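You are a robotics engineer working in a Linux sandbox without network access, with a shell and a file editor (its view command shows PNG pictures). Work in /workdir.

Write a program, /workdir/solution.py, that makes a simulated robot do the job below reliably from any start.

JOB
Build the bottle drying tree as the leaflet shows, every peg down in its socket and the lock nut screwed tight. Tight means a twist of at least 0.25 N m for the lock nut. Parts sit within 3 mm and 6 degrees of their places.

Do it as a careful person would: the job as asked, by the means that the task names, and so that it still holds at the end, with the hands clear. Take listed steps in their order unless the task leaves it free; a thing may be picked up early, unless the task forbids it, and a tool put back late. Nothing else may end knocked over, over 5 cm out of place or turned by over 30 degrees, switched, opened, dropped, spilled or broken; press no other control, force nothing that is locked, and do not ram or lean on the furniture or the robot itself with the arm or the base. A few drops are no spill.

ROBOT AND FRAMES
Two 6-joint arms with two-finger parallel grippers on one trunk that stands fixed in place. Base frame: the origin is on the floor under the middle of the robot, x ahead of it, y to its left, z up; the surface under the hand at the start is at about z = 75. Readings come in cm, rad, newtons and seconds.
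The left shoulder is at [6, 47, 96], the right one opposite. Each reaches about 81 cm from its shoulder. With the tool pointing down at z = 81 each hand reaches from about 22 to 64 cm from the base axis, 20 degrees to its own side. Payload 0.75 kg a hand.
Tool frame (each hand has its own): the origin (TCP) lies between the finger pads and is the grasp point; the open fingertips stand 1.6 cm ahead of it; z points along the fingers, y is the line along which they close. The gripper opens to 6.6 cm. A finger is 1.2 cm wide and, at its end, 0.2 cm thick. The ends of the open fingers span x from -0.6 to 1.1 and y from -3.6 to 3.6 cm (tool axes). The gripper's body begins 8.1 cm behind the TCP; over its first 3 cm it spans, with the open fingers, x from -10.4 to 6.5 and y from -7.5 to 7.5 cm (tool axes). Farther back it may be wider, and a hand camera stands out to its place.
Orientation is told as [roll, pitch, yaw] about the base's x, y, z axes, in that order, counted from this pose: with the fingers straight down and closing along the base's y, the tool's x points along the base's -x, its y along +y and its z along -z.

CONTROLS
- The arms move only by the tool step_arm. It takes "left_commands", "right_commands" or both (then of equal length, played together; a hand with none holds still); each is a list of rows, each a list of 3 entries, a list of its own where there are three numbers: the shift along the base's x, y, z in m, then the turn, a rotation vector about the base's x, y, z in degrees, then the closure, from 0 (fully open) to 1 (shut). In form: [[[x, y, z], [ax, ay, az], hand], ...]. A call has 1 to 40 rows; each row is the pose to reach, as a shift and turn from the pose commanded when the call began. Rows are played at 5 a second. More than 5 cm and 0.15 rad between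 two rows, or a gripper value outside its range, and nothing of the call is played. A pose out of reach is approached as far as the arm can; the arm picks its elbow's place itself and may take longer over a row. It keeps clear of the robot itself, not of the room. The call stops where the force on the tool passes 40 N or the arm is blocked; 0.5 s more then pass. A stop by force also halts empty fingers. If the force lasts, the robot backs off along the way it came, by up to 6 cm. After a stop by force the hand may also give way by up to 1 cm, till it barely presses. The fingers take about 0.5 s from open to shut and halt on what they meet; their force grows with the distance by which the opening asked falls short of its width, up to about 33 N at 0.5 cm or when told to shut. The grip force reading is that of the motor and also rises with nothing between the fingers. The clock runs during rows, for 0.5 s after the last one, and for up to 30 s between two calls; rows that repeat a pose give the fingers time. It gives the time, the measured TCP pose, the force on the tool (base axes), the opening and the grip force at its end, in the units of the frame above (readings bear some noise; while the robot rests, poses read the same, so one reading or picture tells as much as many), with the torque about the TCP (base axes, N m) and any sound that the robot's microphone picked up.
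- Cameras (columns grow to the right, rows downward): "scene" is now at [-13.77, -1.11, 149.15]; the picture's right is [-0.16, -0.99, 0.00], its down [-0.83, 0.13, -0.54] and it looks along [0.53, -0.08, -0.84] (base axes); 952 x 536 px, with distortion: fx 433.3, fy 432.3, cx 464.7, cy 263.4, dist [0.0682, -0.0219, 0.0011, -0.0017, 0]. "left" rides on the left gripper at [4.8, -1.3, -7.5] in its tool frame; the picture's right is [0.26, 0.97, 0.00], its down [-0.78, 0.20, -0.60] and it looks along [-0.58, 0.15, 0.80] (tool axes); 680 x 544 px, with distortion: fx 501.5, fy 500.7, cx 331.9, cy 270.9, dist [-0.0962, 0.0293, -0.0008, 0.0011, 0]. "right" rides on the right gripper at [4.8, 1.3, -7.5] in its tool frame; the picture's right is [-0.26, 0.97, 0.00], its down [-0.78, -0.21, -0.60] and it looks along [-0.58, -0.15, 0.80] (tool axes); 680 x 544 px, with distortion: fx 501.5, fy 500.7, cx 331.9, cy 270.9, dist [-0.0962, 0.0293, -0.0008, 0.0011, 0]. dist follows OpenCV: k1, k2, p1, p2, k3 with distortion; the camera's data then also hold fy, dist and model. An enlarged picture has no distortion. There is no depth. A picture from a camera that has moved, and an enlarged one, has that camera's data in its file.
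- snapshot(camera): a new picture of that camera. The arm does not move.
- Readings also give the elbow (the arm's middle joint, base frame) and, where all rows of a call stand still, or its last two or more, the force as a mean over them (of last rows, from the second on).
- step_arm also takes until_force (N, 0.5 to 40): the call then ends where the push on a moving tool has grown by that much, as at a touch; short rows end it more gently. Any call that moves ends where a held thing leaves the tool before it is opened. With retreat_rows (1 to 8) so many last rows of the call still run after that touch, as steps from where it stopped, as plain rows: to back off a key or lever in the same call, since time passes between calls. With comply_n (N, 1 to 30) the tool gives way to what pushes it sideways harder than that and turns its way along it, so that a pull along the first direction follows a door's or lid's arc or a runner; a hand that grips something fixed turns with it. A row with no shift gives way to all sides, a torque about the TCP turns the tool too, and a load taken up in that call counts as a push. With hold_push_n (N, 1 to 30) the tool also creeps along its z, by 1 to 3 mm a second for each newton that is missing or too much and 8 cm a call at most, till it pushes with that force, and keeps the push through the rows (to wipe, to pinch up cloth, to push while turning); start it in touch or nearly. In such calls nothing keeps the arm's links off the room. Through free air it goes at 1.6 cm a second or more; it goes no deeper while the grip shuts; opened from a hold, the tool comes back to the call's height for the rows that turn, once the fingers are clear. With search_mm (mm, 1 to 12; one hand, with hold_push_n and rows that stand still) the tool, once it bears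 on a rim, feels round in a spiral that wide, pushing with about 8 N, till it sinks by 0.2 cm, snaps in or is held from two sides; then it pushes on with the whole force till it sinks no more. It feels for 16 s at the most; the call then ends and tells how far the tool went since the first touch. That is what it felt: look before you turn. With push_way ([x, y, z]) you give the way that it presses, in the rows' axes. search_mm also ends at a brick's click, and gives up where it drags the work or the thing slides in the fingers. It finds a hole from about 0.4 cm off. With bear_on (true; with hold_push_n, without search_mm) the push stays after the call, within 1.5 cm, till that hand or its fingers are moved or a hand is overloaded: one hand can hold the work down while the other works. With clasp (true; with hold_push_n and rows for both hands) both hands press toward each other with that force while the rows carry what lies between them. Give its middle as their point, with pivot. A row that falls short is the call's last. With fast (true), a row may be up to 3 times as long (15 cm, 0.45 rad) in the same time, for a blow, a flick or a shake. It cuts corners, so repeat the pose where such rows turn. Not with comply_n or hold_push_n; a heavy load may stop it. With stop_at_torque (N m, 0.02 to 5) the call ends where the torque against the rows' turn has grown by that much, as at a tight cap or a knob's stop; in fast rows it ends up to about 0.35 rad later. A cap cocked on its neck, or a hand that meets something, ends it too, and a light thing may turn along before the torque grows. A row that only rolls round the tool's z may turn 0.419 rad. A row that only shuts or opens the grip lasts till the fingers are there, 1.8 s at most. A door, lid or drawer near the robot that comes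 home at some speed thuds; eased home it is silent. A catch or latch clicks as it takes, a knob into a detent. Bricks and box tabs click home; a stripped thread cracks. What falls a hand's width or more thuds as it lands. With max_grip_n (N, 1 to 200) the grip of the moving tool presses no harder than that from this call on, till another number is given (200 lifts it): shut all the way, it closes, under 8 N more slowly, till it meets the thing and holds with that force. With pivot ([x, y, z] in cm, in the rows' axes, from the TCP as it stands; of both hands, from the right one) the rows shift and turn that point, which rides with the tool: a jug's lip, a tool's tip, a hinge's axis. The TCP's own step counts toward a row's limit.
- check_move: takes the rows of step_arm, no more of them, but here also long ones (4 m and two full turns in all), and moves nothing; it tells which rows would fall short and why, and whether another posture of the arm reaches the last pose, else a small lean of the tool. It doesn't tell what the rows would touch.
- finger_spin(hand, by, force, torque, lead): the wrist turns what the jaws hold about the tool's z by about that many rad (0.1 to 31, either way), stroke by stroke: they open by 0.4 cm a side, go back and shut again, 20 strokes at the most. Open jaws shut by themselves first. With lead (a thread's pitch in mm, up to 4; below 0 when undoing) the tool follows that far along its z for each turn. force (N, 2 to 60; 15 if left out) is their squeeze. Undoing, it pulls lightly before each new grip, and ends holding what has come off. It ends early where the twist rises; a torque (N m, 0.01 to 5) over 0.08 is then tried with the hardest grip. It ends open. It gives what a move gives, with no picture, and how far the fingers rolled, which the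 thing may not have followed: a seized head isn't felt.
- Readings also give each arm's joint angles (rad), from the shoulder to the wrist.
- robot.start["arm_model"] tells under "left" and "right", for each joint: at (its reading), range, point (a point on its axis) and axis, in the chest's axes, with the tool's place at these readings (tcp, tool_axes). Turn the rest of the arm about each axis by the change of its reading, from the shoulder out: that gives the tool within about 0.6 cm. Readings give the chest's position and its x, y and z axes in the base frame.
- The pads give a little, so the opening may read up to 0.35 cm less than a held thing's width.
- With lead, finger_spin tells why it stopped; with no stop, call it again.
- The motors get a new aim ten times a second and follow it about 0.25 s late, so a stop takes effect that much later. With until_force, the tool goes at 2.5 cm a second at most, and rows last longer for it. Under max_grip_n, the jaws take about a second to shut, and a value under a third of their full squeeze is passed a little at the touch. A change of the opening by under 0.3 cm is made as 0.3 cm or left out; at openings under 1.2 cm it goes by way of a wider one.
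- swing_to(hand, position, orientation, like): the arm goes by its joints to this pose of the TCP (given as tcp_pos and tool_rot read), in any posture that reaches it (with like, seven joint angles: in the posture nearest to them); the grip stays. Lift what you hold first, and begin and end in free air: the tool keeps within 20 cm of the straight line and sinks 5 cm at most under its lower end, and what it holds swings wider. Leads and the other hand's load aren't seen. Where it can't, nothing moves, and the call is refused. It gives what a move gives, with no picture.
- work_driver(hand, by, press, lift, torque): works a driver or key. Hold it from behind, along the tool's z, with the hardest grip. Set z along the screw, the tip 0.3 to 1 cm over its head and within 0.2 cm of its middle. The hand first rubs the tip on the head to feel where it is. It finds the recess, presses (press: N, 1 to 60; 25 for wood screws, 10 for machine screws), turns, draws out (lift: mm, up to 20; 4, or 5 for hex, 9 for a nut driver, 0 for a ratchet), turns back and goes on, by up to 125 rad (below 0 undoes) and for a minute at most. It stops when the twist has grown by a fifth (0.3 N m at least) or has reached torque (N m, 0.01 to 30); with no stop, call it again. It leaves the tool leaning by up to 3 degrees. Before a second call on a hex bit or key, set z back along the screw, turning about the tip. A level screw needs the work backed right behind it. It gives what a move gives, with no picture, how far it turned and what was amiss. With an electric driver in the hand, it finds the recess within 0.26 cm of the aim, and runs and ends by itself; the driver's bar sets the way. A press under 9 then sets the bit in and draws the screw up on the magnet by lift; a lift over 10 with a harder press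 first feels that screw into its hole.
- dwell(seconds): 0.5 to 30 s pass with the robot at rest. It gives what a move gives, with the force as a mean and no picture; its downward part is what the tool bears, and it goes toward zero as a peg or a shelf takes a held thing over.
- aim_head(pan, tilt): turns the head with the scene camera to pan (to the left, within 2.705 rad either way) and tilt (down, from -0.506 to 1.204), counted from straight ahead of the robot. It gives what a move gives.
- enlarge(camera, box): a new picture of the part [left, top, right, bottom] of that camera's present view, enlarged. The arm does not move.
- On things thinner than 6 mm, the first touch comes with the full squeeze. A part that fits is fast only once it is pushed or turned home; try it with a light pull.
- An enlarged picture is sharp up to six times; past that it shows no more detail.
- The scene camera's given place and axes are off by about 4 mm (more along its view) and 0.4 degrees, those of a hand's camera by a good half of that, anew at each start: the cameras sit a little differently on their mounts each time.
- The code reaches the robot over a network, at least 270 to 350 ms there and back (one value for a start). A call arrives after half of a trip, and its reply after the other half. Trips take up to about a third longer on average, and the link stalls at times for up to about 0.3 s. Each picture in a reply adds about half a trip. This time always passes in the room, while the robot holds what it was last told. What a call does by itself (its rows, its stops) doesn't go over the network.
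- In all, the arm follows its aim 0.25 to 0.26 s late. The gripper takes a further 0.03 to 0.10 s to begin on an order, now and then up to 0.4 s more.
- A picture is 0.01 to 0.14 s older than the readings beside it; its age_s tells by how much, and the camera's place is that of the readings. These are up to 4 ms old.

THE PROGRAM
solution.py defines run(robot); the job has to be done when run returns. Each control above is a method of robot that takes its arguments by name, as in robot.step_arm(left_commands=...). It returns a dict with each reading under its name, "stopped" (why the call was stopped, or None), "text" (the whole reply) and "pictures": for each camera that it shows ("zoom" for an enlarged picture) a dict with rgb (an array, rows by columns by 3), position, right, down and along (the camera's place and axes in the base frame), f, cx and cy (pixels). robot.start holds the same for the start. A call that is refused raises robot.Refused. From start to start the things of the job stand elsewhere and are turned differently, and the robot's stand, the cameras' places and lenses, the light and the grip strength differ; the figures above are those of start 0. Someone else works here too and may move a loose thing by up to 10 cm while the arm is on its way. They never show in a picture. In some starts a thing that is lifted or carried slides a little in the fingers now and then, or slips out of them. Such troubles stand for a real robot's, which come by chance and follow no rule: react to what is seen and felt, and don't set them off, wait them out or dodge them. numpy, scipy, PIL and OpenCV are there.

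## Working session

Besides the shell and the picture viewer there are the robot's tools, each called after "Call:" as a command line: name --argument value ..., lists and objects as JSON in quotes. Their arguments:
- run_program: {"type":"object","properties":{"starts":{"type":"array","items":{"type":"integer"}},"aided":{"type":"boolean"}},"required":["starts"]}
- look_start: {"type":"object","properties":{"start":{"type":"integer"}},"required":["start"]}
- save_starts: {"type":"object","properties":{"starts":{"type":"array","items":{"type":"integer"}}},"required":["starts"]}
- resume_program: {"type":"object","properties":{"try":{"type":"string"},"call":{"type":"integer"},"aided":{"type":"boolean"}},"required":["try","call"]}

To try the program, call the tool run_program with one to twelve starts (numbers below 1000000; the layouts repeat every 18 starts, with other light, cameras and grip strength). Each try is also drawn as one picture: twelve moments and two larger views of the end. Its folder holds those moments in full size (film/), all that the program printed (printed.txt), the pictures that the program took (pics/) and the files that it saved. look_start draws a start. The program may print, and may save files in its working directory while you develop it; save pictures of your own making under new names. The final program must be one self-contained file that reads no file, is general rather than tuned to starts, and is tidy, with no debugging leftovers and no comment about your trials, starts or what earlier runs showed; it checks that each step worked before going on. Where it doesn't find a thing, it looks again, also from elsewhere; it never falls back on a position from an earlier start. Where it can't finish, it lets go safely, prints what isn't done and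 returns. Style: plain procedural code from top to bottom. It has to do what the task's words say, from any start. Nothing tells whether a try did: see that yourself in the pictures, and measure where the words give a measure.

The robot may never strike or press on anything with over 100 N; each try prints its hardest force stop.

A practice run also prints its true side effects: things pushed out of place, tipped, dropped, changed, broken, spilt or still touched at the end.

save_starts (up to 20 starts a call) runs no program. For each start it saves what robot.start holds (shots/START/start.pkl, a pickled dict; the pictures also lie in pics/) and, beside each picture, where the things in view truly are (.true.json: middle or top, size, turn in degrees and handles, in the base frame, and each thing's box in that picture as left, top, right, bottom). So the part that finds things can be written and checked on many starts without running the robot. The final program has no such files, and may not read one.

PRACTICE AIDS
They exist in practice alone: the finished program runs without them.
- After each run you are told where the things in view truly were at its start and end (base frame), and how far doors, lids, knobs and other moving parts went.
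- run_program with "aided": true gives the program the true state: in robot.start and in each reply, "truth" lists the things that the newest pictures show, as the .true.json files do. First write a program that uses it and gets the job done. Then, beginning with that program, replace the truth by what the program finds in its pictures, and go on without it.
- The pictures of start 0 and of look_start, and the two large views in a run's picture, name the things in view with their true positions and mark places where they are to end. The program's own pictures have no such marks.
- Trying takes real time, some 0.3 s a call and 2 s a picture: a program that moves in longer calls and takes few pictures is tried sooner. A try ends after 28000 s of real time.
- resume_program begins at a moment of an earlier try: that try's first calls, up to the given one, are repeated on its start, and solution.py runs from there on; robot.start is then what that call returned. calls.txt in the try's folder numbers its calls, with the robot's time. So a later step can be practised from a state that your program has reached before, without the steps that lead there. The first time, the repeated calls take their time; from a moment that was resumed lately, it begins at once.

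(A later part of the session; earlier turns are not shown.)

```bash
cd /workdir && sed -n 1,520p solution.py
```

```text
"""Builds the bottle drying tree. Lengths are in cm, angles in rad, poses are 4 x 4 matrices."""
import functools
import itertools

import cv2
import numpy as np
from scipy.linalg import block_diag
from scipy.spatial import ConvexHull
from scipy.spatial.distance import cdist
from scipy.spatial.transform import Rotation

DEG = np.pi / 180
X, Y, Z = np.eye(3)


# ---------------------------------------------------------------- geometry

def unit(v):
    return np.asarray(v, float) / np.linalg.norm(v, axis=-1, keepdims=True)


def norm(v):
    return float(np.linalg.norm(v))


def rot(vector):
    return cv2.Rodrigues(np.asarray(vector, float))[0]


def rotvec(matrix):
    return Rotation.from_matrix(matrix[:3, :3]).as_rotvec()


def frame(position=(0, 0, 0), axes=np.eye(3)):
    pose = np.eye(4)
    pose[:3, :3], pose[:3, 3] = axes, position
    return pose


def spin(vector):
    return frame(axes=rot(vector))


def inv(pose):
    return frame(-pose[:3, 3] @ pose[:3, :3], pose[:3, :3].T)


def place(pose, points):
    return np.asarray(points, float) @ pose[:3, :3].T + pose[:3, 3]


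def nudge(pose, twist):
    """The pose shifted by twist[:3] and turned about its own origin by twist[3:], in base axes."""
    return frame(pose[:3, 3] + twist[:3], rot(twist[3:]) @ pose[:3, :3])


def twist_to(start, goal):
    return np.r_[goal[:3, 3] - start[:3, 3], rotvec(goal[:3, :3] @ start[:3, :3].T)]


def angle(a, b):
    return float(np.arccos(np.clip(unit(a) @ unit(b), -1, 1)))


def wrap(turn):
    return (turn + np.pi) % (2 * np.pi) - np.pi


def heading(vector):
    return float(np.arctan2(vector[1], vector[0]))


def turn_onto(a, b):
    """The least rotation that takes direction a to direction b."""
    axis = np.cross(a, b)
    return rot(axis / max(norm(axis), 1e-9) * angle(a, b))


# ---------------------------------------------------------------- the parts' shapes
# A shape holds edge samples (point, tangent and, on a tube's outline, its signed radius),
# convex solids (as planes) that hide what lies behind them, and balls to keep the hands off.

SIZE = dict(hub_r=2.0, hub_h=4.6, ring_r=1.85, ring_h=2.0, hole=1.03,
            lean=35 * DEG, mouth_out=4.0, mouth_up=2.91, socket_len=2.7, socket_r=0.95, bore_r=0.76,
            peg_r=0.6, tray_r=11.17, rim=0.4, rim_h=2.0, floor_h=0.55, collar_r=2.6, collar_h=2.0,
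            post=1.0, post_h=21.4, bevel=0.25, stud_r=0.47, stud_h=23.1,
            nut_r=2.25, nut_h=2.97, neck_r=1.67, neck_h=1.67, nut_bevel=0.3,
            rack_h=1.9, board_x=26.0, board_y=38.0, board_h=1.2)
PEG_LENGTH = {"long": 11.5, "short": 8.0}
FACES = 14


def circle(centre, axis, radius, count):
    turn = np.arange(count) * 2 * np.pi / count
    flat = np.c_[np.cos(turn), np.sin(turn), np.zeros(count)]
    return centre + radius * flat @ turn_onto(Z, axis).T


def hull(points):
    """The planes of the points' convex hull, padded to a common count."""
    planes = np.unique(ConvexHull(points).equations.round(5), axis=0)
    return planes[np.minimum(np.arange(FACES + 2), len(planes) - 1)]


def line_edges(a, b, step, radius=0.0):
    count = max(2, round(norm(np.subtract(b, a)) / step))
    share = (np.arange(count)[:, None] + 0.5) / count
    return np.c_[a + share * np.subtract(b, a), np.tile([*unit(np.subtract(b, a)), radius, step], (count, 1))]


def loop_edges(corners, step):
    return np.vstack([line_edges(a, b, step) for a, b in zip(corners, np.roll(corners, 1, 0))])


def circle_edges(centre, axis, radius, step):
    points = circle(centre, axis, radius, round(2 * np.pi * radius / step))
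    return np.c_[points, unit(np.cross(axis, points - centre)), np.tile([0, step], (len(points), 1))]


def make_shape(edges=(), solids=(), balls=()):
    return {"edges": np.vstack([np.zeros((0, 8)), *edges]),
            "solids": np.reshape(solids, (-1, FACES + 2, 4)),
            "balls": np.vstack([np.zeros((0, 4)), *balls])}


def join(*shapes):
    return {key: np.concatenate([shape[key] for shape in shapes]) for key in shapes[0]}


def moved(shape, pose):
    edges, solids, balls = (shape[key].copy() for key in ("edges", "solids", "balls"))
    edges[:, :3], edges[:, 3:6] = place(pose, edges[:, :3]), edges[:, 3:6] @ pose[:3, :3].T
    solids[..., :3] = solids[..., :3] @ pose[:3, :3].T
    solids[..., 3] -= solids[..., :3] @ pose[:3, 3]
    balls[:, :3] = place(pose, balls[:, :3])
    return {"edges": edges, "solids": solids, "balls": balls}


def tube(low, high, radius, step=0.25, ends=(True, True)):
    """An upright cylinder between two heights."""
    edges = [line_edges(low * Z, high * Z, step, side * radius) for side in (-1, 1)]
    edges += [circle_edges(z * Z, Z, radius, step) for z, shown in zip((low, high), ends) if shown]
    solid = hull(np.vstack([circle(z * Z, Z, radius, FACES) for z in (low, high)]))
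    ball = min(radius, 0.6, (high - low) / 2)
    heights = np.linspace(low + ball, high - ball, max(2, round((high - low) / 0.7)))
    rings = [circle(z * Z, Z, radius - ball, max(1, round(8 * (radius - ball)))) for z in heights]
    return make_shape(edges, [solid], [np.c_[ring, np.full(len(ring), ball)] for ring in rings])


def square(half, z):
    return np.array([[half, half, z], [-half, half, z], [-half, -half, z], [half, -half, z]])


def sleeve(radius, height):
    """A spacer ring or a hub's body; the origin is in the middle of its underside."""
    holes = [loop_edges(square(SIZE["hole"], z), 0.15) for z in (0.05, height - 0.03)]
    bow = np.linspace(-1, 1, 6) * np.arccos(SIZE["hole"] / radius)
    wall = np.array([[radius * np.cos(turn), radius * np.sin(turn), z] for turn in bow for z in (0.08, height - 0.03)])
    walls = [hull(place(spin(Z * turn * DEG), wall)) for turn in (0, 90, 180, 270)]
    return join(dict(tube(0.08, height - 0.03, radius), solids=np.array(walls)), make_shape(holes))


def socket_pose(colour, index):
    """A socket's mouth on its hub, with z pointing out of it."""
    turn = spin(Z * (index * 90 + (45 if colour == "green" else 0)) * DEG)
    return turn @ frame([SIZE["mouth_out"], 0, SIZE["mouth_up"]], rot(Y * SIZE["lean"]))


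def hub_shape(colour):
    socket = join(tube(-SIZE["socket_len"], 0, SIZE["socket_r"], 0.2),
                  make_shape([circle_edges(0 * Z, Z, SIZE["bore_r"], 0.15)]))
    return join(sleeve(SIZE["hub_r"], SIZE["hub_h"]), *[moved(socket, socket_pose(colour, i)) for i in range(4)])


def ring_shape():
    return sleeve(SIZE["ring_r"], SIZE["ring_h"])


def peg_shape(length):
    """A peg; the origin is in the middle of its lower end."""
    return tube(0.1, length - 0.1, SIZE["peg_r"], 0.25)


def nut_shape():
    top, neck, radius, bevel = (SIZE[key] for key in ("nut_h", "neck_h", "nut_r", "nut_bevel"))
    return join(tube(0, neck, SIZE["neck_r"], ends=(True, False)), tube(neck, top - bevel, radius),
                make_shape([circle_edges(top * Z, Z, radius - bevel, 0.25)]))


def base_shape():
    """The tray with its square post; the origin is in the middle of its underside."""
    radius, rim, half, top, bevel = (SIZE[key] for key in ("tray_r", "rim_h", "post", "post_h", "bevel"))
    foot, shoulder, crown = square(half, SIZE["collar_h"]), square(half, top), square(half - bevel, top + bevel)
    edges = [circle_edges(z * Z, Z, r, 0.7) for z, r in ((0.13, radius), (rim, radius), (rim, radius - SIZE["rim"]))]
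    edges += [line_edges(a, b, 0.35) for a, b in zip(foot, shoulder)]
    edges += [loop_edges(foot, 0.25), loop_edges(shoulder, 0.15)]
    wall = np.c_[circle((rim - 0.4) * Z, Z, radius - 0.3, 90), np.full(90, 0.4)]
    post = np.c_[np.linspace(SIZE["collar_h"] * Z, (top - 1) * Z, 24), np.full(24, 1.4 * half)]
    floor = hull(np.vstack([circle(z * Z, Z, radius, FACES) for z in (0, SIZE["floor_h"])]))
    return join(make_shape(edges, [floor, hull(np.vstack([foot, shoulder, crown]))], [wall, post]),
                tube(SIZE["floor_h"], SIZE["collar_h"] - 0.28, SIZE["collar_r"], 0.3),
                tube(top + bevel, SIZE["stud_h"], SIZE["stud_r"], 0.2, (False, True)))


def box_corners(xs, ys, zs):
    return np.array([[x, y, z] for x in xs for y in ys for z in zs], float)


def slab(half_x, half_y, low, high, step):
    """A box about the z axis, with balls along its upper edges."""
    loops = [square(1.0, z) * [half_x, half_y, 1] for z in (low, high)]
    ball = min((high - low) / 2, 0.6)
    rim = loop_edges(square(1.0, high - ball) * [half_x - ball, half_y - ball, 1], 1.2)[:, :3]
    edges = [loop_edges(loop, step) for loop in loops]
    return make_shape(edges, [hull(np.vstack(loops))], [np.c_[rim, np.full(len(rim), ball)]])


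def rack_holes(kind):
    return [np.array([x, y, 0]) for x in ((-2.75, 2.75) if kind == "long" else (0,)) for y in (-6.6, -2.2, 2.2, 6.6)]


def rack_shape(kind):
    return slab(4.35 if kind == "long" else 1.55, 8.5, 0, SIZE["rack_h"], 0.5)


def leaflet_shape():
    """The sheet, leaning back; the origin is in the middle of its foot."""
    grid = np.array([[x, y, -0.8, 0.8] for x in np.linspace(-14.5, 14.5, 15) for y in np.linspace(-20.5, 20.5, 21)])
    sheet = join(slab(14.85, 21, -0.3, 0, 1.2), make_shape(balls=[grid]))
    return moved(sheet, spin(-Y * 61 * DEG) @ frame([14.85, 0, 0]))


def gripper_blocks(hand, width):
    """The corners of the gripper's convex blocks in its tool frame; the fingers come first."""
    blocks = []
    for side in (-1, 1):
        tip = box_corners((-0.6, 0.6), side * (width / 2 + np.array([0, 0.2])), [1.6])
        heel = box_corners((-3.0, 2.7), side * (width / 2 + np.array([0.5, 2.6])), [-4.9, -7.5])
        blocks.append(np.vstack([tip, heel]))
    lens = 1.3 * SIDE[hand]
    return blocks + [box_corners((-3.0, 2.7), (-7.5, 7.5), (-7.4, -10.5)),
                     box_corners((-4.3, 1.8), (-2.5, 2.5), (-8.1, -22)),
                     box_corners((-11.8, -4), (-2.2, 2.2), (-9, -13.8)),
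                     box_corners((2.7, 5.9), (lens - 1, lens + 1), (-6.7, -8.9))]


# ---------------------------------------------------------------- the arms' model

SIDE = {"left": -1, "right": 1}
UPPER, BEND, FORE, HAND = 30.585, 0.196, 30.0, 19.98
LOWEST = np.array([-2.9, -1.7, 0.48, -2.2, 0.28, -2.95])
HIGHEST = np.array([2.9, 1.17, 2.75, 2.2, 2.1, 2.95])
TOOL_DOWN = np.diag([-1.0, 1.0, -1.0])


def shoulder(hand):
    return np.array([6.0, -47.0 * SIDE[hand], 96.0])


def links(hand, joints):
    """The tool's pose, and each joint's axis and a point on it."""
    swing = rot(Z * SIDE[hand] * joints[0])
    fore = swing @ rot(Y * (joints[1] + joints[2]))
    rolled = fore @ rot(Z * SIDE[hand] * joints[3])
    axes = rolled @ rot(Y * joints[4]) @ rot(Z * SIDE[hand] * joints[5])
    elbow = shoulder(hand) + UPPER * (swing @ rot(Y * (joints[1] + BEND)))[:, 2]
    wrist = elbow + FORE * fore[:, 2]
    ways = [SIDE[hand] * Z, swing[:, 1], swing[:, 1], SIDE[hand] * fore[:, 2], rolled[:, 1], SIDE[hand] * axes[:, 2]]
    points = [shoulder(hand)] * 2 + [elbow] + [wrist] * 3
    return frame(wrist + HAND * axes[:, 2], axes), np.array(ways), np.array(points)


def forward(hand, joints):
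    return links(hand, joints)[0]


def to_wrist(hand, pose):
    return pose[:3, 3] - HAND * pose[:3, 2] - shoulder(hand)


def backward(hand, pose):
    """The joint angles for a tool pose, with the elbow up and the wrist bent forward."""
    wrist = to_wrist(hand, pose)
    bend = np.arccos(np.clip((wrist @ wrist - UPPER ** 2 - FORE ** 2) / (2 * UPPER * FORE), -1, 1))
    lift = np.arctan2(norm(wrist[:2]), wrist[2]) - np.arctan2(FORE * np.sin(bend), UPPER + FORE * np.cos(bend))
    rest = (rot(Z * heading(wrist)) @ rot(Y * (lift + bend))).T @ pose[:3, :3]
    return np.array([SIDE[hand] * heading(wrist), lift - BEND, bend + BEND, SIDE[hand] * heading(rest[:, 2]),
                     np.arccos(np.clip(rest[2, 2], -1, 1)), SIDE[hand] * np.arctan2(rest[2, 1], -rest[2, 0])])


def tool_axes(azimuth, tilt):
    """The fingers point down, lifted by tilt toward the azimuth, and close level; the camera is below."""
    return rot(Z * azimuth) @ rot(Y * (np.pi - tilt))


def weight_torques(hand, joints):
    """How hard the arm's own weight turns each joint, in N m."""
    tool, ways, points = links(hand, joints)
    masses = np.array([0.8, 0.6, 1.0])
    middles = np.array([(points[1] + points[2]) / 2, (points[2] + points[3]) / 2, points[3] + 9 * tool[:3, 2]])
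    return np.array([0.0981 * masses[first:] @ np.cross(middles[first:] - point, -Z) @ way
                     for first, way, point in zip((0, 0, 1, 2, 2, 2), ways, points)])


def give(hand, joints, force, point):
    """How far each joint yields to a force, in N, at a point of the tool."""
    tool, ways, points = links(hand, joints)
    return np.array([6, 3.9, 2, 6, 7, 20]) * (np.cross(ways, place(tool, point) - points) @ force) / 1e5


def friction_lag(hand, joints, ways):
    """How far each joint's aim has to lie from the joint to keep it going this way (+1 or -1)."""
    torques = weight_torques(hand, joints)
    sag = -torques * [0, 3.4, 1.7, 5, 6, 0]
    drag = np.array([2.3, 7.8, 7.8, 1.8, 2.6, 2.0]) + np.abs(torques) * [0, 1.6, 0, 0, 0, 0]
    return (sag + ways * drag) / 1000


# ---------------------------------------------------------------- what is believed
# One Kalman filter holds the arms' joint errors, the cameras' mounts and the poses of all things.
# An item has six numbers in it: a shift and a turn from its anchor, which rides on its parent.

def doubt(shift, turn, pivot=np.eye(4)):
    """A pose's covariance from its errors along (cm) and about (degrees) the axes of a frame on it."""
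    axes = pivot[:3, :3]
    both = np.block([[axes, np.cross(pivot[:3, 3], axes.T).T], [0 * axes, axes]])
    return both @ np.diag(np.r_[np.ones(3) * shift, np.ones(3) * turn * DEG] ** 2) @ both.T


def new_slot(job, cov):
    count = len(job["mean"])
    job["mean"], job["cov"] = np.r_[job["mean"], np.zeros(6)], block_diag(job["cov"], cov)
    return slice(count, count + 6)


def clear_slot(job, slot, cov):
    job["mean"][slot], job["cov"][slot], job["cov"][:, slot] = 0, 0, 0
    job["cov"][slot, slot] = cov


def new_item(job, parent, anchor, cov, **fields):
    return dict(fields, parent=parent, anchor=anchor, slot=new_slot(job, cov))


def attach(job, item, parent, pose, cov):
    """Starts the item anew at this pose, riding on the parent."""
    item.update(parent=parent, anchor=inv(pose_of(job, parent)) @ pose)
    clear_slot(job, item["slot"], cov)


def loosen(job, item, cov):
    job["cov"][item["slot"], item["slot"]] += cov


def joint_error(job, arm):
    return job["mean"][arm["offset"]] + job["mean"][arm["wobble"]]


def joints_of(job, arm):
    return arm["read"] + joint_error(job, arm)


def pose_of(job, item):
    if item is None:
        return np.eye(4)
    if "hand" in item:
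        return forward(item["hand"], joints_of(job, item))
    twist = job["mean"][item["slot"]]
    return pose_of(job, item["parent"]) @ item["anchor"] @ frame(twist[:3], rot(twist[3:]))


def screws(job, item):
    """How the item moves (at the base's origin, and its turn) with each of the filter's numbers."""
    if item is None:
        return np.zeros((6, len(job["mean"])))
    if "hand" in item:
        motion = screws(job, None)
        _, ways, points = links(item["hand"], joints_of(job, item))
        motion[:, item["offset"]] = motion[:, item["wobble"]] = np.c_[np.cross(points, ways), ways].T
        return motion
    motion = screws(job, item["parent"])
    ways = (pose_of(job, item["parent"]) @ item["anchor"])[:3, :3].T
    motion[:, item["slot"]] = np.block([[ways, 0 * ways], [np.cross(pose_of(job, item)[:3, 3], ways), ways]]).T
    return motion


# ---------------------------------------------------------------- fitting shapes to pictures

def told_pose(picture):
    left, _, right = np.linalg.svd(np.array([picture["right"], picture["down"], picture["along"]]).T)
    return frame(picture["position"], left @ right)


def make_view(job, camera, picture):
    """A picture as seen from the camera's mount, with the solids of the arms that stand in the way."""
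    rgb = np.asarray(picture["rgb"])
    return {"camera": camera, "rgb": rgb,
            "soft": cv2.GaussianBlur(rgb.astype(np.float32), (0, 0), 0.9),
            "focal": np.array([picture["f"], picture.get("fy", picture["f"])]),
            "centre": np.array([picture["cx"], picture["cy"]]),
            "dist": np.array(picture.get("dist", np.zeros(5)), float),
            "screens": np.concatenate([arm_solids(job, arm, camera["parent"] is arm) for arm in job["arms"].values()]),
            "pose": pose_of(job, camera)}


def arm_solids(job, arm, fingers_only):
    tool, _, points = links(arm["hand"], joints_of(job, arm))
    blocks = [place(tool, block) for block in gripper_blocks(arm["hand"], arm["width"])]
    for a, b in zip(points[1:3], points[2:4]):
        blocks.append(np.vstack([circle(end, unit(b - a), 4, 6) for end in (a, b)]))
    return np.array([hull(block) for block in (blocks[:2] if fingers_only else blocks)])


def project(view, points):
    """The points' pixels and depths."""
    local = place(inv(view["pose"]), np.atleast_2d(points))
    depth = np.maximum(local[:, 2], 1e-3)
    x, y = np.clip(local[:, :2] / depth[:, None], -1.8, 1.8).T
    k1, k2, p1, p2, k3 = view["dist"]
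    r2 = x * x + y * y
    gain = 1 + k1 * r2 + k2 * r2 ** 2 + k3 * r2 ** 3
    bent = np.c_[x * gain + 2 * p1 * x * y + p2 * (r2 + 2 * x * x), y * gain + 2 * p2 * x * y + p1 * (r2 + 2 * y * y)]
    return bent * view["focal"] + view["centre"], depth


def sight_line(view, pixel):
    matrix = np.array([[view["focal"][0], 0, view["centre"][0]], [0, view["focal"][1], view["centre"][1]], Z])
    flat = cv2.undistortPoints(np.array([[pixel]], float), matrix, view["dist"])[0, 0]
    return view["pose"][:3, :3] @ unit([*flat, 1])


def at_height(view, pixel, z):
    eye, way = view["pose"][:3, 3], sight_line(view, pixel)
    return eye + way * (z - eye[2]) / way[2]


def inside(view, pixels, border=4):
    return np.all((pixels > border) & (pixels < np.array(view["rgb"].shape[1::-1]) - 1 - border), axis=-1)


def hidden(points, eye, solids):
    """Which points have a solid between them and the eye."""
    near = np.einsum("spk,nk->snp", solids[..., :3], points) + solids[:, None, :, 3] + 0.02
    far = (solids[..., :3] @ eye + solids[..., 3] + 0.02)[:, None]
    cross = near / np.where(np.abs(near - far) < 1e-9, 1e-9, near - far)
    enter = np.where(near > far, cross, 0).max(2, initial=0)
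    leave = np.where(near <= far, cross, 1).min(2, initial=1)
    return np.any(enter < leave, axis=0)


def outline(view, shape, pose, keep=slice(None)):
    """A shape's edge samples in the view: points, pixels, normals, depths and lengths in pixels."""
    edges = shape["edges"][keep]
    points, along, radius = place(pose, edges[:, :3]), edges[:, 3:6] @ pose[:3, :3].T, edges[:, 6:7]
    to_eye = view["pose"][:3, 3] - points
    to_eye -= along * np.sum(to_eye * along, 1, keepdims=True)
    reach = np.linalg.norm(to_eye, axis=1, keepdims=True) + 1e-9
    cosine = np.minimum(np.abs(radius) / reach, 1)
    to_rim = np.abs(radius) * cosine * to_eye + radius * np.sqrt(1 - cosine ** 2) * np.cross(along, to_eye)
    points = points + to_rim / reach
    pixels, depth = project(view, points)
    run = (project(view, points + 0.01 * along)[0] - pixels) * 100
    length = np.linalg.norm(run, axis=1) + 1e-9
    return points, pixels, run[:, ::-1] * [1, -1] / length[:, None], depth, length * edges[:, 7]


def in_front(job, view, thing):
    """The solids that may hide some of the thing: its own, the arms' and those of things in line with it."""
    eye, solids, cones = view["pose"][:3, 3], [view["screens"]], []
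    others = [thing] + [other for other in job["things"] if other is not thing]
    if thing["parent"] is not None and "shape" in thing["parent"]:
        others.append(thing["parent"])
    for other in others:
        pose, points = pose_of(job, other), other["shape"]["edges"][:, :3]
        middle, size = place(pose, points.mean(0)) - eye, np.linalg.norm(points - points.mean(0), axis=1).max() + 1
        cones.append((middle, np.arcsin(min(1, size / norm(middle)))))
        if angle(middle, cones[0][0]) < cones[-1][1] + cones[0][1]:
            solids.append(moved(other["shape"], pose)["solids"])
    return np.concatenate(solids)


def shown(job, view, thing):
    """The numbers of the thing's edge samples that the view shows; black doesn't show before the black arms."""
    points, pixels, _, depth, _ = outline(view, thing["shape"], pose_of(job, thing))
    keep, eye = np.flatnonzero(inside(view, pixels) & (depth > 2)), view["pose"][:3, 3]
    if COLOUR.get(thing["kind"]) == "black":
        edges = thing["shape"]["edges"][keep]
        inner = (np.linalg.norm(edges[:, :2], axis=1) < 1.5) & (edges[:, 6] == 0)
        keep = keep[inner | ~hidden(3 * points[keep] - 2 * eye, eye, view["screens"])]
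    return keep[~hidden(points[keep], eye, in_front(job, view, thing))] if len(keep) else keep


def pixel_pull(view, points, pixels, ways, depth):
    """How far each pixel goes along its way as its point is moved by a screw."""
    pull = np.c_[ways * view["focal"], -np.sum(ways * (pixels - view["centre"]), 1)] / depth[:, None]
    pull = pull @ view["pose"][:3, :3].T
    return np.c_[pull, np.cross(points, pull)]


def sample(image, pixels):
    pixels = pixels.astype(np.float32)
    return cv2.remap(image, pixels[..., 0], pixels[..., 1], cv2.INTER_LINEAR, borderMode=cv2.BORDER_REPLICATE)


def seek_edges(view, pixels, normals, spread):
    """For each sample: how far along its normal the likeliest edge lies, and how clear it is (0 to 1)."""
    half = int(2.5 * spread) + 3
    steps = np.arange(-half, half + 1.0)
    line = pixels[:, None] + steps[:, None] * normals[:, None]
    across = (normals[:, ::-1] * [1.5, -1.5])[:, None]
    middle, before, after = (sample(view["soft"], line + side * across) for side in (0, -1, 1))
    light = cv2.blur(middle.mean(2), (9, 1))[:, 1:-1] + 25
    profile = (middle + before + after) / 3
    slope = np.linalg.norm(profile[:, 2:] - profile[:, :-2], axis=2) / light
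    slant = np.linalg.norm(after - before, axis=2)[:, 1:-1] / light
    centre, left, right = slope[:, 1:-1], slope[:, :-2], slope[:, 2:]
    clear = np.clip(centre - 0.8 * slant[:, 1:-1] - 0.03, 0, None)
    clear = np.where((centre >= left) & (centre > right), clear / (clear + 0.1), 0)
    best = np.argmax(clear * np.exp(-0.5 * (steps[2:-2] / spread) ** 2), axis=1)
    at = np.arange(len(best)), best
```

```bash
cd /workdir && sed -n 521,1040p solution.py
```

```text
    shift = 0.5 * (right[at] - left[at]) / np.maximum(2 * centre[at] - left[at] - right[at], 1e-6)
    return steps[2:-2][best] + np.clip(shift, -0.5, 0.5), clear[at]


def edge_maps(view):
    """For eight directions of an edge's normal, how much each pixel looks like such an edge; at half size."""
    if "maps" not in view:
        light = cv2.blur(view["soft"].mean(2), (9, 9))[..., None] + 25
        du, dv = (cv2.Sobel(view["soft"], -1, *order, scale=0.25) / light for order in ((1, 0), (0, 1)))
        uu, uv, vv = (du * du).sum(2), (du * dv).sum(2), (dv * dv).sum(2)
        maps = []
        for turn in np.arange(8) * np.pi / 8:
            c, s = np.float32(np.cos(turn)), np.float32(np.sin(turn))
            across = np.sqrt(np.maximum(c * c * uu + 2 * c * s * uv + s * s * vv, 0))
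            along = np.sqrt(np.maximum(uu + vv - across ** 2, 0))
            edge = (across - 1.5 * along).clip(-0.1, None) / (across + along + 0.15)
            maps.append(cv2.GaussianBlur(edge, (0, 0), 1.8)[::2, ::2])
        view["maps"] = np.array(maps)
    return view["maps"]


def follow(job, views):
    for view in views:
        view["pose"] = pose_of(job, view["camera"])


def search(job, view, things, cov):
    """Tries the things' outlines wherever the doubt lets them be, and moves the belief to the best place.

    Gives the score there and the doubt that is left."""
    samples = []
    for thing in things:
        keep = shown(job, view, thing)
        points, pixels, normals, depth, length = outline(view, thing["shape"], pose_of(job, thing), keep)
        motion = screws(job, thing) - screws(job, view["camera"])
        pulls = np.stack([pixel_pull(view, points, pixels, way + 0 * pixels, depth) @ motion for way in np.eye(2)], 1)
        samples.append((pixels, normals, length, pulls))
    pixels, normals, length, pulls = (np.concatenate(part) for part in zip(*samples))
    if len(pixels) < 8:
        return 0.0, cov
    few = np.searchsorted(np.cumsum(length), (np.arange(200) + 0.5) / 200 * length.sum())
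    pixels, normals, pulls = pixels[few], normals[few], pulls[few]
    spread = pulls @ np.linalg.cholesky(cov)
    common, own = spread.mean(0), spread - spread.mean(0)
    wander = common @ common.T + 4 * np.eye(2)
    reach = int(min(1.6 * np.sqrt(np.linalg.eigvalsh(wander)[1]), 70))
    bend = np.sqrt(np.mean(np.sum(np.einsum("nk,nkm->nm", normals, own) ** 2, 1)))
    draws = np.random.default_rng(0).normal(size=(int(min(1 + bend ** 3 / 4, 200)), own.shape[2]))
    draws[0] = 0
    shifts = 2 * np.stack(np.mgrid[-reach:reach + 1, -reach:reach + 1][::-1], -1)
    odds = np.float32(-0.004 * np.einsum("vui,ij,vuj->vu", shifts, np.linalg.inv(wander), shifts))
    maps = np.pad(edge_maps(view), ((0, 0), (reach, reach), (reach, reach)))
    bins = np.round(np.arctan2(normals[:, 1], normals[:, 0]) * 8 / np.pi).astype(int) % 8
    best, gaps = -1.0, None
    for draw in draws:
        bent, scores = pixels + own @ draw, np.zeros_like(odds)
        seen = inside(view, bent, 1)
        for (u, v), way in zip(np.round(bent[seen] / 2).astype(int), bins[seen]):
            scores += maps[way, v:v + 2 * reach + 1, u:u + 2 * reach + 1]
        scores = scores / len(bins) + odds
        if scores.max() > best:
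            best, gaps = float(scores.max()), bent - pixels + shifts.reshape(-1, 2)[scores.argmax()]
    rows = np.einsum("nk,nkm->nm", normals, pulls) / 20
    gain = np.linalg.solve(rows @ cov @ rows.T + np.eye(len(rows)), rows @ cov).T
    job["mean"] = job["mean"] + gain @ np.sum(gaps * normals, 1) / 20
    cov = cov - gain @ rows @ cov
    return best, (cov + cov.T) / 2


def refine(job, views, things, prior):
    """Draws the things' edges onto the nearest ones in the views; gives the doubt that is left.

    Each thing gets its "seen", the length of its edges in view, and its "match", the share of them that were met."""
    stiff = np.linalg.inv(job["cov"])
    for turn, spread in enumerate((5, 4, 3, 2, 1.5, 1.2)):
        follow(job, views)
        if turn % 3 == 0:
            pairs = [(view, thing, shown(job, view, thing)) for view in views for thing in things]
            pairs = [pair for pair in pairs if len(pair[2])]
        terms = []
        for view, thing, keep in pairs:
            points, pixels, normals, depth, length = outline(view, thing["shape"], pose_of(job, thing), keep)
            motion = screws(job, thing) - screws(job, view["camera"])
            rows = pixel_pull(view, points, pixels, normals, depth)
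            terms.append((motion, rows, length, *seek_edges(view, pixels, normals, spread)))
        step = np.zeros(len(prior))
        for _ in range(4):
            total, pull = stiff.copy(), stiff @ (prior - job["mean"])
            for motion, rows, length, gap, clear in terms:
                miss = (gap - rows @ (motion @ step)) / (0.6 * spread)
                trust = clear * np.minimum(length / 15, 1) / (1 + miss ** 2) ** 2 / (0.6 * spread) ** 2
                total += motion.T @ (rows.T @ (rows * trust[:, None])) @ motion
                pull += motion.T @ (rows.T @ (gap * trust))
            step = np.linalg.solve(total, pull)
        job["mean"] = job["mean"] + step
    for thing in things:
        mine = [term[2:] for term, pair in zip(terms, pairs) if pair[1] is thing]
        thing["seen"] = sum(length.sum() for length, _, _ in mine)
        met = sum(length @ (np.minimum(clear * 2, 1) * (np.abs(gap) < 1.8)) for length, gap, clear in mine)
        thing["match"] = met / max(thing["seen"], 1)
    cov = np.linalg.inv(total)
    return (cov + cov.T) / 2


def agreement(things):
    return sum(thing["match"] * thing["seen"] for thing in things) / max(1, sum(thing["seen"] for thing in things))


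def fit(job, views, groups, start=None):
    """Finds the belief under which the edges of the things meet those in the views.

    The groups of things are searched for one after the other. The filter stays as it is till the result is adopted."""
    prior, cov = job["mean"], job["cov"]
    job["mean"] = prior if start is None else start
    for view in views:
        for group in groups:
            follow(job, views)
            cov = search(job, view, group, cov)[1]
    cov = refine(job, views, [thing for group in groups for thing in group], prior)
    mean, job["mean"] = job["mean"], prior
    follow(job, views)
    return {"mean": mean, "cov": cov, "surprise": (mean - prior) @ np.linalg.solve(job["cov"], mean - prior)}


def adopt(job, result):
    job["mean"], job["cov"] = result["mean"], result["cov"]


# ---------------------------------------------------------------- finding the things

BOARD_TOP = 76.2
SHAPES = {"base": base_shape(), "ring": ring_shape(), "red": hub_shape("red"), "green": hub_shape("green"),
          "nut": nut_shape(), "long": peg_shape(PEG_LENGTH["long"]), "short": peg_shape(PEG_LENGTH["short"]),
          "long rack": rack_shape("long"), "short rack": rack_shape("short"), "leaflet": leaflet_shape(),
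          "board": slab(SIZE["board_x"], SIZE["board_y"], -SIZE["board_h"], 0, 1.5)}
COLOUR = {"base": "red", "ring": "black", "red": "red", "green": "green", "nut": "black",
          "long": "white", "short": "blue"}
NAME = {"base": "base", "ring": "spacer ring", "red": "red hub", "green": "green hub", "nut": "lock nut",
        "long": "long peg", "short": "short peg"}
# A thing's patch of colour: its radius, its height over the board and how clear it is at least.
PATCH = {"base": (9.0, 1.0, 0.3), "ring": (1.9, 1.0, 0.2), "red": (3.2, 2.3, 0.2), "green": (3.2, 2.3, 0.2),
         "nut": (2.3, 1.8, 0.2), "long": (6.0, 0.8, 0.12), "short": (4.0, 0.8, 0.12),
         "long rack": (6.0, 6.5, 0.04), "short rack": (4.0, 5.0, 0.04)}
# How a fallen part may lie: its tilt, and its turn about its own axis, in degrees.
TIPPED = {"ring": [(90, 0), (90, 30), (90, 60)], "red": [(63, 45)], "green": [(63, 0)], "nut": [(71, 0)],
          "long": [(90, 0)], "short": [(90, 0)]}


def is_part(thing):
    return thing["kind"] in COLOUR


def rides_on(item, other):
    return item is not None and (item is other or rides_on(item.get("parent"), other))


def group_of(job, thing):
    """The thing and all that rides on it."""
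    return [other for other in job["all"] if rides_on(other, thing) and not other["lost"]]


def set_lost(job, thing, lost):
    """Keeps the list of the things whose places are known."""
    thing["lost"] = lost
    missing = [other for other in job["all"] if other["lost"]]
    job["things"] = [other for other in job["all"] if not any(rides_on(other, gone) for gone in missing)]


def new_thing(job, kind, parent=None, anchor=np.eye(4), cov=doubt(1, 1), lost=True):
    thing = new_item(job, parent, anchor, cov, kind=kind, shape=SHAPES[kind], placed=False, lost=lost, haunts=[])
    job["all"].append(thing)
    return thing


def new_things(job):
    job["board"] = new_thing(job, "board", None, frame(BOARD_TOP * Z), doubt([0.01, 0.01, 0.3], 0.05))
    for kind in ("base", "leaflet", "nut"):
        job[kind] = new_thing(job, kind)
    for kind in ("ring", "ring", "ring", "red", "red", "green"):
        new_thing(job, kind)
    for kind in PEG_LENGTH:
        rack = new_thing(job, kind + " rack")
        for hole in rack_holes(kind):
            new_thing(job, kind, rack, frame(hole), doubt(0.03, [0.4, 0.4, 0.01]), False)


def scale_of(view):
    """The pixels to a cm on the board, in the middle of the view."""
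    middle = at_height(view, np.array(view["rgb"].shape[1::-1]) / 2, BOARD_TOP)
    return view["focal"][0] / np.clip(project(view, middle)[1][0], 10, 150)


def colour_mask(view, colour):
    if colour not in view:
        red, green, blue = np.moveaxis(view["soft"] + 6, 2, 0)
        small = cv2.medianBlur(cv2.resize(view["rgb"], None, fx=0.125, fy=0.125, interpolation=cv2.INTER_AREA), 21)
        around = cv2.resize(small, red.shape[::-1]).astype(np.float32) + 6
        wide = np.ones((int(2.2 * scale_of(view)) | 1,) * 2)
        bright, dark = blue > 1.2 * cv2.morphologyEx(blue, cv2.MORPH_OPEN, wide), red < 0.55 * around[..., 0]
        view[colour] = np.float32({
            "red": red - green - 2 * np.abs(green - blue) > 0.25 * red,
            "green": green > 1.2 * np.maximum(red, blue),
            "blue": blue > 1.25 * np.maximum(red, green),
            "white": bright & (blue > 0.5 * red) & (blue < 1.3 * red),
            "black": dark & (red < 1.6 * blue) & (np.maximum(green, blue) < 1.6 * red)}[colour])
    return view[colour]


def colour_share(job, view, thing):
    """The share of the thing's body that has its colour in the view."""
    points = place(pose_of(job, thing), thing["shape"]["balls"][:, :3])
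    pixels = project(view, points)[0]
    others = [moved(other["shape"], pose_of(job, other))["solids"] for other in job["things"] if other is not thing]
    seen = inside(view, pixels) & ~hidden(points, view["pose"][:3, 3], np.concatenate([view["screens"], *others]))
    return float(sample(colour_mask(view, COLOUR[thing["kind"]]), pixels[seen, None]).mean()) if seen.any() else 0.0


def blobs(job, view, kind):
    """Where there is a patch of about the kind's colour and size that no known part explains, and how clear it is."""
    radius, height, least = PATCH[kind]
    reach, colour = radius * scale_of(view), COLOUR[kind.split()[0]]
    known = join(make_shape(), *[moved(thing["shape"], pose_of(job, thing)) for thing in job["things"]
                                 if thing is job["leaflet"] or COLOUR.get(thing["kind"]) == colour])
    mask = cv2.resize(colour_mask(view, colour), None, fx=0.25, fy=0.25, interpolation=cv2.INTER_AREA)
    level = cv2.GaussianBlur(mask, (0, 0), reach / 7) - 0.8 * cv2.GaussianBlur(mask, (0, 0), reach / 2.5)
    tops = (level == cv2.dilate(level, np.ones((5, 5)))) & (level > least)
    found = []
    for v, u in np.argwhere(tops):
        pixel = np.array([u, v]) * 4 + 1.5
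        point = at_height(view, pixel, BOARD_TOP + height)
        near = sight_line(view, pixel)[2] < 0 and 18 < point[0] < 85 and abs(point[1]) < 70
        if near and inside(view, pixel, reach / 2) and not hidden(point[None], view["pose"][:3, 3], known["solids"])[0]:
            found.append((level[v, u], point - height * Z))
    return found


def board_margin(job, points):
    """How far points lie within the board's outline."""
    local = np.abs(place(inv(pose_of(job, job["board"])), points))
    return np.minimum(SIZE["board_x"] - local[..., 0], SIZE["board_y"] - local[..., 1])


def in_tray(job, point):
    return not job["base"]["lost"] and norm(point[:2] - pose_of(job, job["base"])[:2, 3]) < SIZE["tray_r"]


def tipped_over(job, thing, point):
    """The ways in which a fallen part may lie about a point; one with like ends has its top toward its arm."""
    kind, balls, ways = thing["kind"], thing["shape"]["balls"], []
    level = SIZE["floor_h"] if in_tray(job, point) else -SIZE["board_h"] * (board_margin(job, point) < 0)
    toward = heading(shoulder("left" if kind in PEG_LENGTH else "right") - point)
    shift, turn = [0.3, 0.7, 0.6 + 0.2 * PEG_LENGTH.get(kind, 0)], [4, 3, 0.01 if kind in PEG_LENGTH else 6]
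    for tilt, roll in TIPPED[kind]:
        for yaw in np.arange(-90, 90 if tilt == 90 else 270, 10) * DEG:
            lying = spin(Z * (toward + yaw)) @ spin(Y * tilt * DEG) @ spin(Z * roll * DEG)
            points = place(lying, balls[:, :3])
            height = pose_of(job, job["board"])[2, 3] + level - np.min(points[:, 2] - balls[:, 3])
            cov = doubt(shift, turn, frame(balls[:, :3].mean(0), rot(-Z * roll * DEG)))
            ways.append((frame([*(point - points.mean(0))[:2], height]) @ lying, cov))
    return ways


def rests(job, thing, point):
    """The ways in which a thing may rest about a point: poses with their doubts."""
    board, kind = pose_of(job, job["board"]), thing["kind"]
    riders = [one for one in job["all"] if one["parent"] is thing]
    local = place(inv(board), point) * [1, 1, 0] + SIZE["floor_h"] * in_tray(job, point) * Z
    if kind in PEG_LENGTH:
        return tipped_over(job, thing, point)
    if kind == "base":
        yaws = np.arange(0, 360 if riders else 90, 15) * DEG
        return [(board @ frame(local, rot(Z * yaw)), doubt([1.5, 1.5, 0.02], [0.1, 0.1, 6])) for yaw in yaws]
    if "rack" in kind:
        middle = frame(-np.mean([peg["anchor"][:3, 3] for peg in riders], axis=0))
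        yaws = np.arange(0, 360, 10) * DEG
        return [(board @ frame(local, rot(Z * yaw)) @ middle, doubt([2.5, 3, 0.02], [0.1, 0.1, 3])) for yaw in yaws]
    yaws = [0.0] if kind == "nut" else np.arange(0, 90, 15) * DEG
    turn, margin = (0.5, 0.5, 1 if kind == "nut" else 6), board_margin(job, point)
    ways = [(frame(local, rot(Z * yaw)), doubt([0.7, 0.7, 0.03], turn)) for yaw in yaws if margin > -1.5]
    if margin < 2:
        out = np.sign(local) * (X if SIZE["board_x"] - abs(local[0]) < SIZE["board_y"] - abs(local[1]) else Y)
        ways += [(frame(local - sink * Z, rot(np.cross(Z, out) * tilt * DEG) @ rot(Z * yaw)), doubt([0.8, 0.8, 0.4], 6))
                 for sink, tilt in ((1.2, 0), (0.8, 13), (0.5, 25)) for yaw in yaws]
    return [(board @ pose, cov) for pose, cov in ways] + (tipped_over(job, thing, point) if thing["haunts"] else [])


def judge(job, view, group):
    """How well the edges and colours of a fitted group agree with the view, less for a part in the board or afloat."""
    parts = [thing for thing in group if is_part(thing) and thing["seen"] > 0]
    if not parts:
        return agreement(group) * (not any(map(is_part, group)))
    seen = [part["seen"] for part in parts]
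    colour = np.average([colour_share(job, view, part) for part in parts], weights=seen)
    pose, top = pose_of(job, group[0]), pose_of(job, job["board"])[2, 3]
    balls = moved(group[0]["shape"], pose)["balls"]
    sunk = np.max(np.minimum(top - balls[:, 2], board_margin(job, balls[:, :3])) + balls[:, 3])
    afloat = min(-board_margin(job, pose[:3, 3]), np.min(balls[:, 2] - balls[:, 3]) - top + SIZE["board_h"])
    misfit = 0 if job["board"]["lost"] else max(0, sunk - 0.3, afloat - 0.3)
    return agreement(parts) * min(1, 0.3 + colour) * (sum(seen) > 100) - 0.4 * misfit


def best_of(job, view, thing, parent, ways, tries=3):
    """The best of some poses for a lost thing, fitted to the view: its score, the pose to begin from and its doubt."""
    attach(job, thing, parent, *ways[0])
    set_lost(job, thing, False)
    group, tried, fitted = group_of(job, thing), [], []
    for pose, cov in ways:
        attach(job, thing, parent, pose, cov)
        mean = job["mean"].copy()
        follow(job, [view])
        tried.append((search(job, view, group, job["cov"])[0], len(tried), pose_of(job, thing), cov))
        job["mean"] = mean
    for _, _, pose, cov in sorted(tried, reverse=True)[:tries]:
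        attach(job, thing, parent, pose, cov)
        result, mean = fit(job, [view], [group]), job["mean"]
        job["mean"] = result["mean"]
        fitted.append((judge(job, view, group) - 0.003 * result["surprise"], len(fitted), pose_of(job, thing), cov))
        job["mean"] = mean
    set_lost(job, thing, True)
    score, _, pose, cov = max(fitted)
    return score, pose, cov


def fix(job, views, thing, parent, pose, cov):
    attach(job, thing, parent, pose, cov)
    set_lost(job, thing, False)
    adopt(job, fit(job, views, [group_of(job, thing)]))


def view_of(views, point):
    """The view that has the point farthest within its borders."""
    def room(view):
        pixel = project(view, point)[0][0]
        return min(*pixel, *(np.array(view["rgb"].shape[1::-1]) - pixel))
    return max(views, key=room)


def spots(job, views, kind):
    """The patches of all views, the clearest first."""
    points = []
    for _, point in sorted((blob for view in views for blob in blobs(job, view, kind)), key=lambda blob: -blob[0]):
        if all(norm(point - other) > 1.5 for other in points):
            points.append(point)
    return points


def taken(job, point, room):
    """Whether a known part stands within that room of a point of the board."""
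    radius = {"base": 2.5, "red": 2.5, "green": 2.5}
    return any(norm(point[:2] - pose_of(job, thing)[:2, 3]) < room + radius.get(thing["kind"], 1)
               for thing in job["things"] if is_part(thing) and not thing["placed"])


def haunt(job, parent, pose, placed=False):
    """A place at which to look for a thing if it gets lost."""
    return parent, inv(pose_of(job, parent)) @ pose, placed


def mislay(job, thing):
    thing["haunts"] = [haunt(job, thing["parent"], pose_of(job, thing))]
    set_lost(job, thing, True)


def find_at_haunts(job, views, thing):
    """Looks for a lost thing where it was last, and for one that slipped, where it came from or was going."""
    for parent, local, placed in thing["haunts"]:
        if any(parent is other for other in job["things"]):
            pose, cov = pose_of(job, parent) @ local, doubt([0.3, 0.3, 0.02], [0.2, 0.2, 3])
            score, pose, cov = best_of(job, view_of(views, pose[:3, 3]), thing, parent, [(pose, cov)])
            if score > 0.6:
                fix(job, views, thing, parent, pose, cov)
                thing["placed"] = placed
                return


def may_be_at(job, thing, point, room):
    """Whether the thing may be at a point; the leaflet's white foot looks like a long peg."""
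    on_table = job["board"]["lost"] or max(board_margin(job, point + side * Y) for side in (-10, 0, 10)) > -2.5
    on_leaflet = thing["kind"] == "long" and place(inv(pose_of(job, job["leaflet"])), point)[0] > -3
    return on_table and not on_leaflet and not taken(job, point, room) and (thing["haunts"] or not in_tray(job, point))


def find_at_patches(job, views, things, enough):
    """Looks for lost things among the patches of their colours."""
    finds = []
    for kind, thing in {thing["kind"]: thing for thing in things}.items():
        wanted = sum(other["kind"] == kind for other in things)
        for point in spots(job, views, kind):
            if may_be_at(job, thing, point, 1) and sum(find[0] > 0.75 and find[3] == kind for find in finds) < wanted:
                ways = rests(job, thing, point)
                finds.append((*best_of(job, view_of(views, point), thing, job["board"], ways), kind))
    for score, pose, cov, kind in sorted(finds, key=lambda find: -find[0]):
        thing = next((thing for thing in things if thing["lost"] and thing["kind"] == kind), None)
        if thing and score > enough and may_be_at(job, thing, pose[:3, 3], 1.5):
            fix(job, views, thing, job["board"], pose, cov)


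def is_needed(job, thing):
    return is_part(thing) or "rack" in thing["kind"] and any(peg["parent"] is thing for peg in job["all"])


def missing(job):
    return [thing for thing in job["all"] if thing["lost"] and is_needed(job, thing)]


def find_lost(job, views, enough):
    for kinds in (["base"], ["long rack"], ["short rack"], COLOUR):
        for thing in missing(job):
            if thing["kind"] in kinds:
                find_at_haunts(job, views, thing)
        find_at_patches(job, views, [thing for thing in missing(job) if thing["kind"] in kinds], enough)


def find_board(job):
    """Finds the board under the base, and the leaflet behind it."""
    view, base, board, stand = job["overview"], job["base"], job["board"], pose_of(job, job["base"])
    set_lost(job, base, True)
    cov = doubt([0.8, 1.5, 0.3], [0.05, 0.05, 2])
    ways = [(frame([*stand[:2, 3], BOARD_TOP], rot(Z * yaw * DEG)) @ frame([ahead, 0, 0]), cov)
            for yaw in (-8, -4, 0, 4, 8) for ahead in range(1, 14, 2)]
    fix(job, [view], board, None, *best_of(job, view, board, None, ways, 10)[1:])
    cov = doubt([2, 3, 0.1], [0.1, 2, 3])
    ways = [(pose_of(job, board) @ frame([6.5, 0, 0], rot(Z * yaw * DEG)), cov) for yaw in (-8, 0, 8)]
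    fix(job, [view], job["leaflet"], board, *best_of(job, view, job["leaflet"], board, ways)[1:])


# ---------------------------------------------------------------- moving the arms
# Joint angles are the true ones unless they are called "read" or "aim".

OFFSET = np.diag((np.array([1, 1, 1, 3, 3, 3]) * DEG) ** 2)
WOBBLE = np.diag(np.array([0.001, 0.0015, 0.0015, 0.002, 0.002, 0.002]) ** 2)
OPENING = 6.6


class Trouble(Exception):
    """A step has not worked."""


def check(condition, trouble):
    if not condition:
        raise Trouble(trouble)


def read_pose(reply, hand):
    turn = Rotation.from_euler("xyz", reply[hand + "_tool_rot"]).as_matrix()
    return frame(reply[hand + "_tcp_pos"], turn @ TOOL_DOWN)


def take_in(job, reply):
    for hand, arm in job["arms"].items():
        read = backward(hand, read_pose(reply, hand))
        if np.abs(read - arm["read"]).max() > 0.05:
            clear_slot(job, arm["wobble"], WOBBLE)
        else:
            job["cov"][arm["wobble"], arm["wobble"]] += np.diag(np.minimum(np.abs(read - arm["read"]), 0.0005) ** 2)
        arm.update(read=read, width=reply[hand + "_grip_width"])
    job["reply"] = reply
    return reply


def new_job(robot):
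    job = {"robot": robot, "mean": np.zeros(0), "cov": np.zeros((0, 0)),
           "all": [], "things": [], "arms": {}, "cameras": {}, "tight": False}
    for hand in SIDE:
        arm = job["arms"][hand] = {
            "hand": hand, "read": np.zeros(6), "aim": None, "ways": np.ones(6), "lag": np.zeros((2, 6)),
            "closure": 0.0, "stops": 0, "aim_known": False, "calibrated": False,
            "offset": new_slot(job, OFFSET), "wobble": new_slot(job, WOBBLE)}
        mount = inv(read_pose(robot.start, hand)) @ told_pose(robot.start["pictures"][hand])
        job["cameras"][hand] = new_item(job, arm, mount, doubt(0.15, 0.25))
    job["cameras"]["scene"] = new_item(job, None, np.eye(4), doubt([0.35, 0.35, 0.6], 0.4))
    take_in(job, robot.start)
    new_things(job)
    return job


def look(job, name, around=None, radius=0.0):
    """A view of that camera; given a point, an enlarged one that reaches by the radius round it."""
    camera = job["cameras"][name]
    if around is None:
        return make_view(job, camera, job["robot"].snapshot(camera=name)["pictures"][name])
    whole = job["overview"]
    follow(job, [whole])
    pixel, depth = project(whole, around)
    size = np.array(whole["rgb"].shape[1::-1])
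    half = size / 2 * np.clip(2 * radius * whole["focal"][1] / depth[0] / size[1], 1 / 6, 1)
    middle = np.clip(pixel[0], half, size - half)
    box = [int(value) for value in (*(middle - half), *(middle + half))]
    return make_view(job, camera, job["robot"].enlarge(camera=name, box=box)["pictures"]["zoom"])


def aim_head(job, pan, tilt):
    take_in(job, job["robot"].aim_head(pan=pan, tilt=tilt))
    picture, camera = job["robot"].snapshot(camera="scene")["pictures"]["scene"], job["cameras"]["scene"]
    camera["anchor"] = told_pose(picture)
    job["overview"] = make_view(job, camera, picture)


def aim_for(job, arm, joints, ways):
    learnt = np.where(ways > 0, arm["lag"][0], arm["lag"][1])
    return joints - joint_error(job, arm) + friction_lag(arm["hand"], joints, ways) + learnt


def swing(job, arm, joints):
    """Goes through free air by the robot's own planning, after which the arm's aim is known."""
    arm["ways"] = np.where(joints > joints_of(job, arm), 1.0, -1.0)
    aim = aim_for(job, arm, joints, arm["ways"])
    pose = forward(arm["hand"], aim)
    take_in(job, job["robot"].swing_to(
        hand=arm["hand"], position=pose[:3, 3].tolist(), like=np.insert(aim, 2, 0).tolist(),
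        orientation=Rotation.from_matrix(pose[:3, :3] @ TOOL_DOWN).as_euler("xyz").tolist()))
    arm.update(aim=aim, aim_known=True)


def rows_between(hand, start, end):
    """Joint angles up to the end, in steps that a row can take."""
    step = twist_to(forward(hand, start), forward(hand, end))
    count = int(max(norm(step[:3]) / 4.4, norm(step[3:]) / 0.135)) + 1
    stops = np.linspace(start, end, count + 1)
    return [end] if count == 1 else [row for a, b in zip(stops, stops[1:]) for row in rows_between(hand, a, b)]
```

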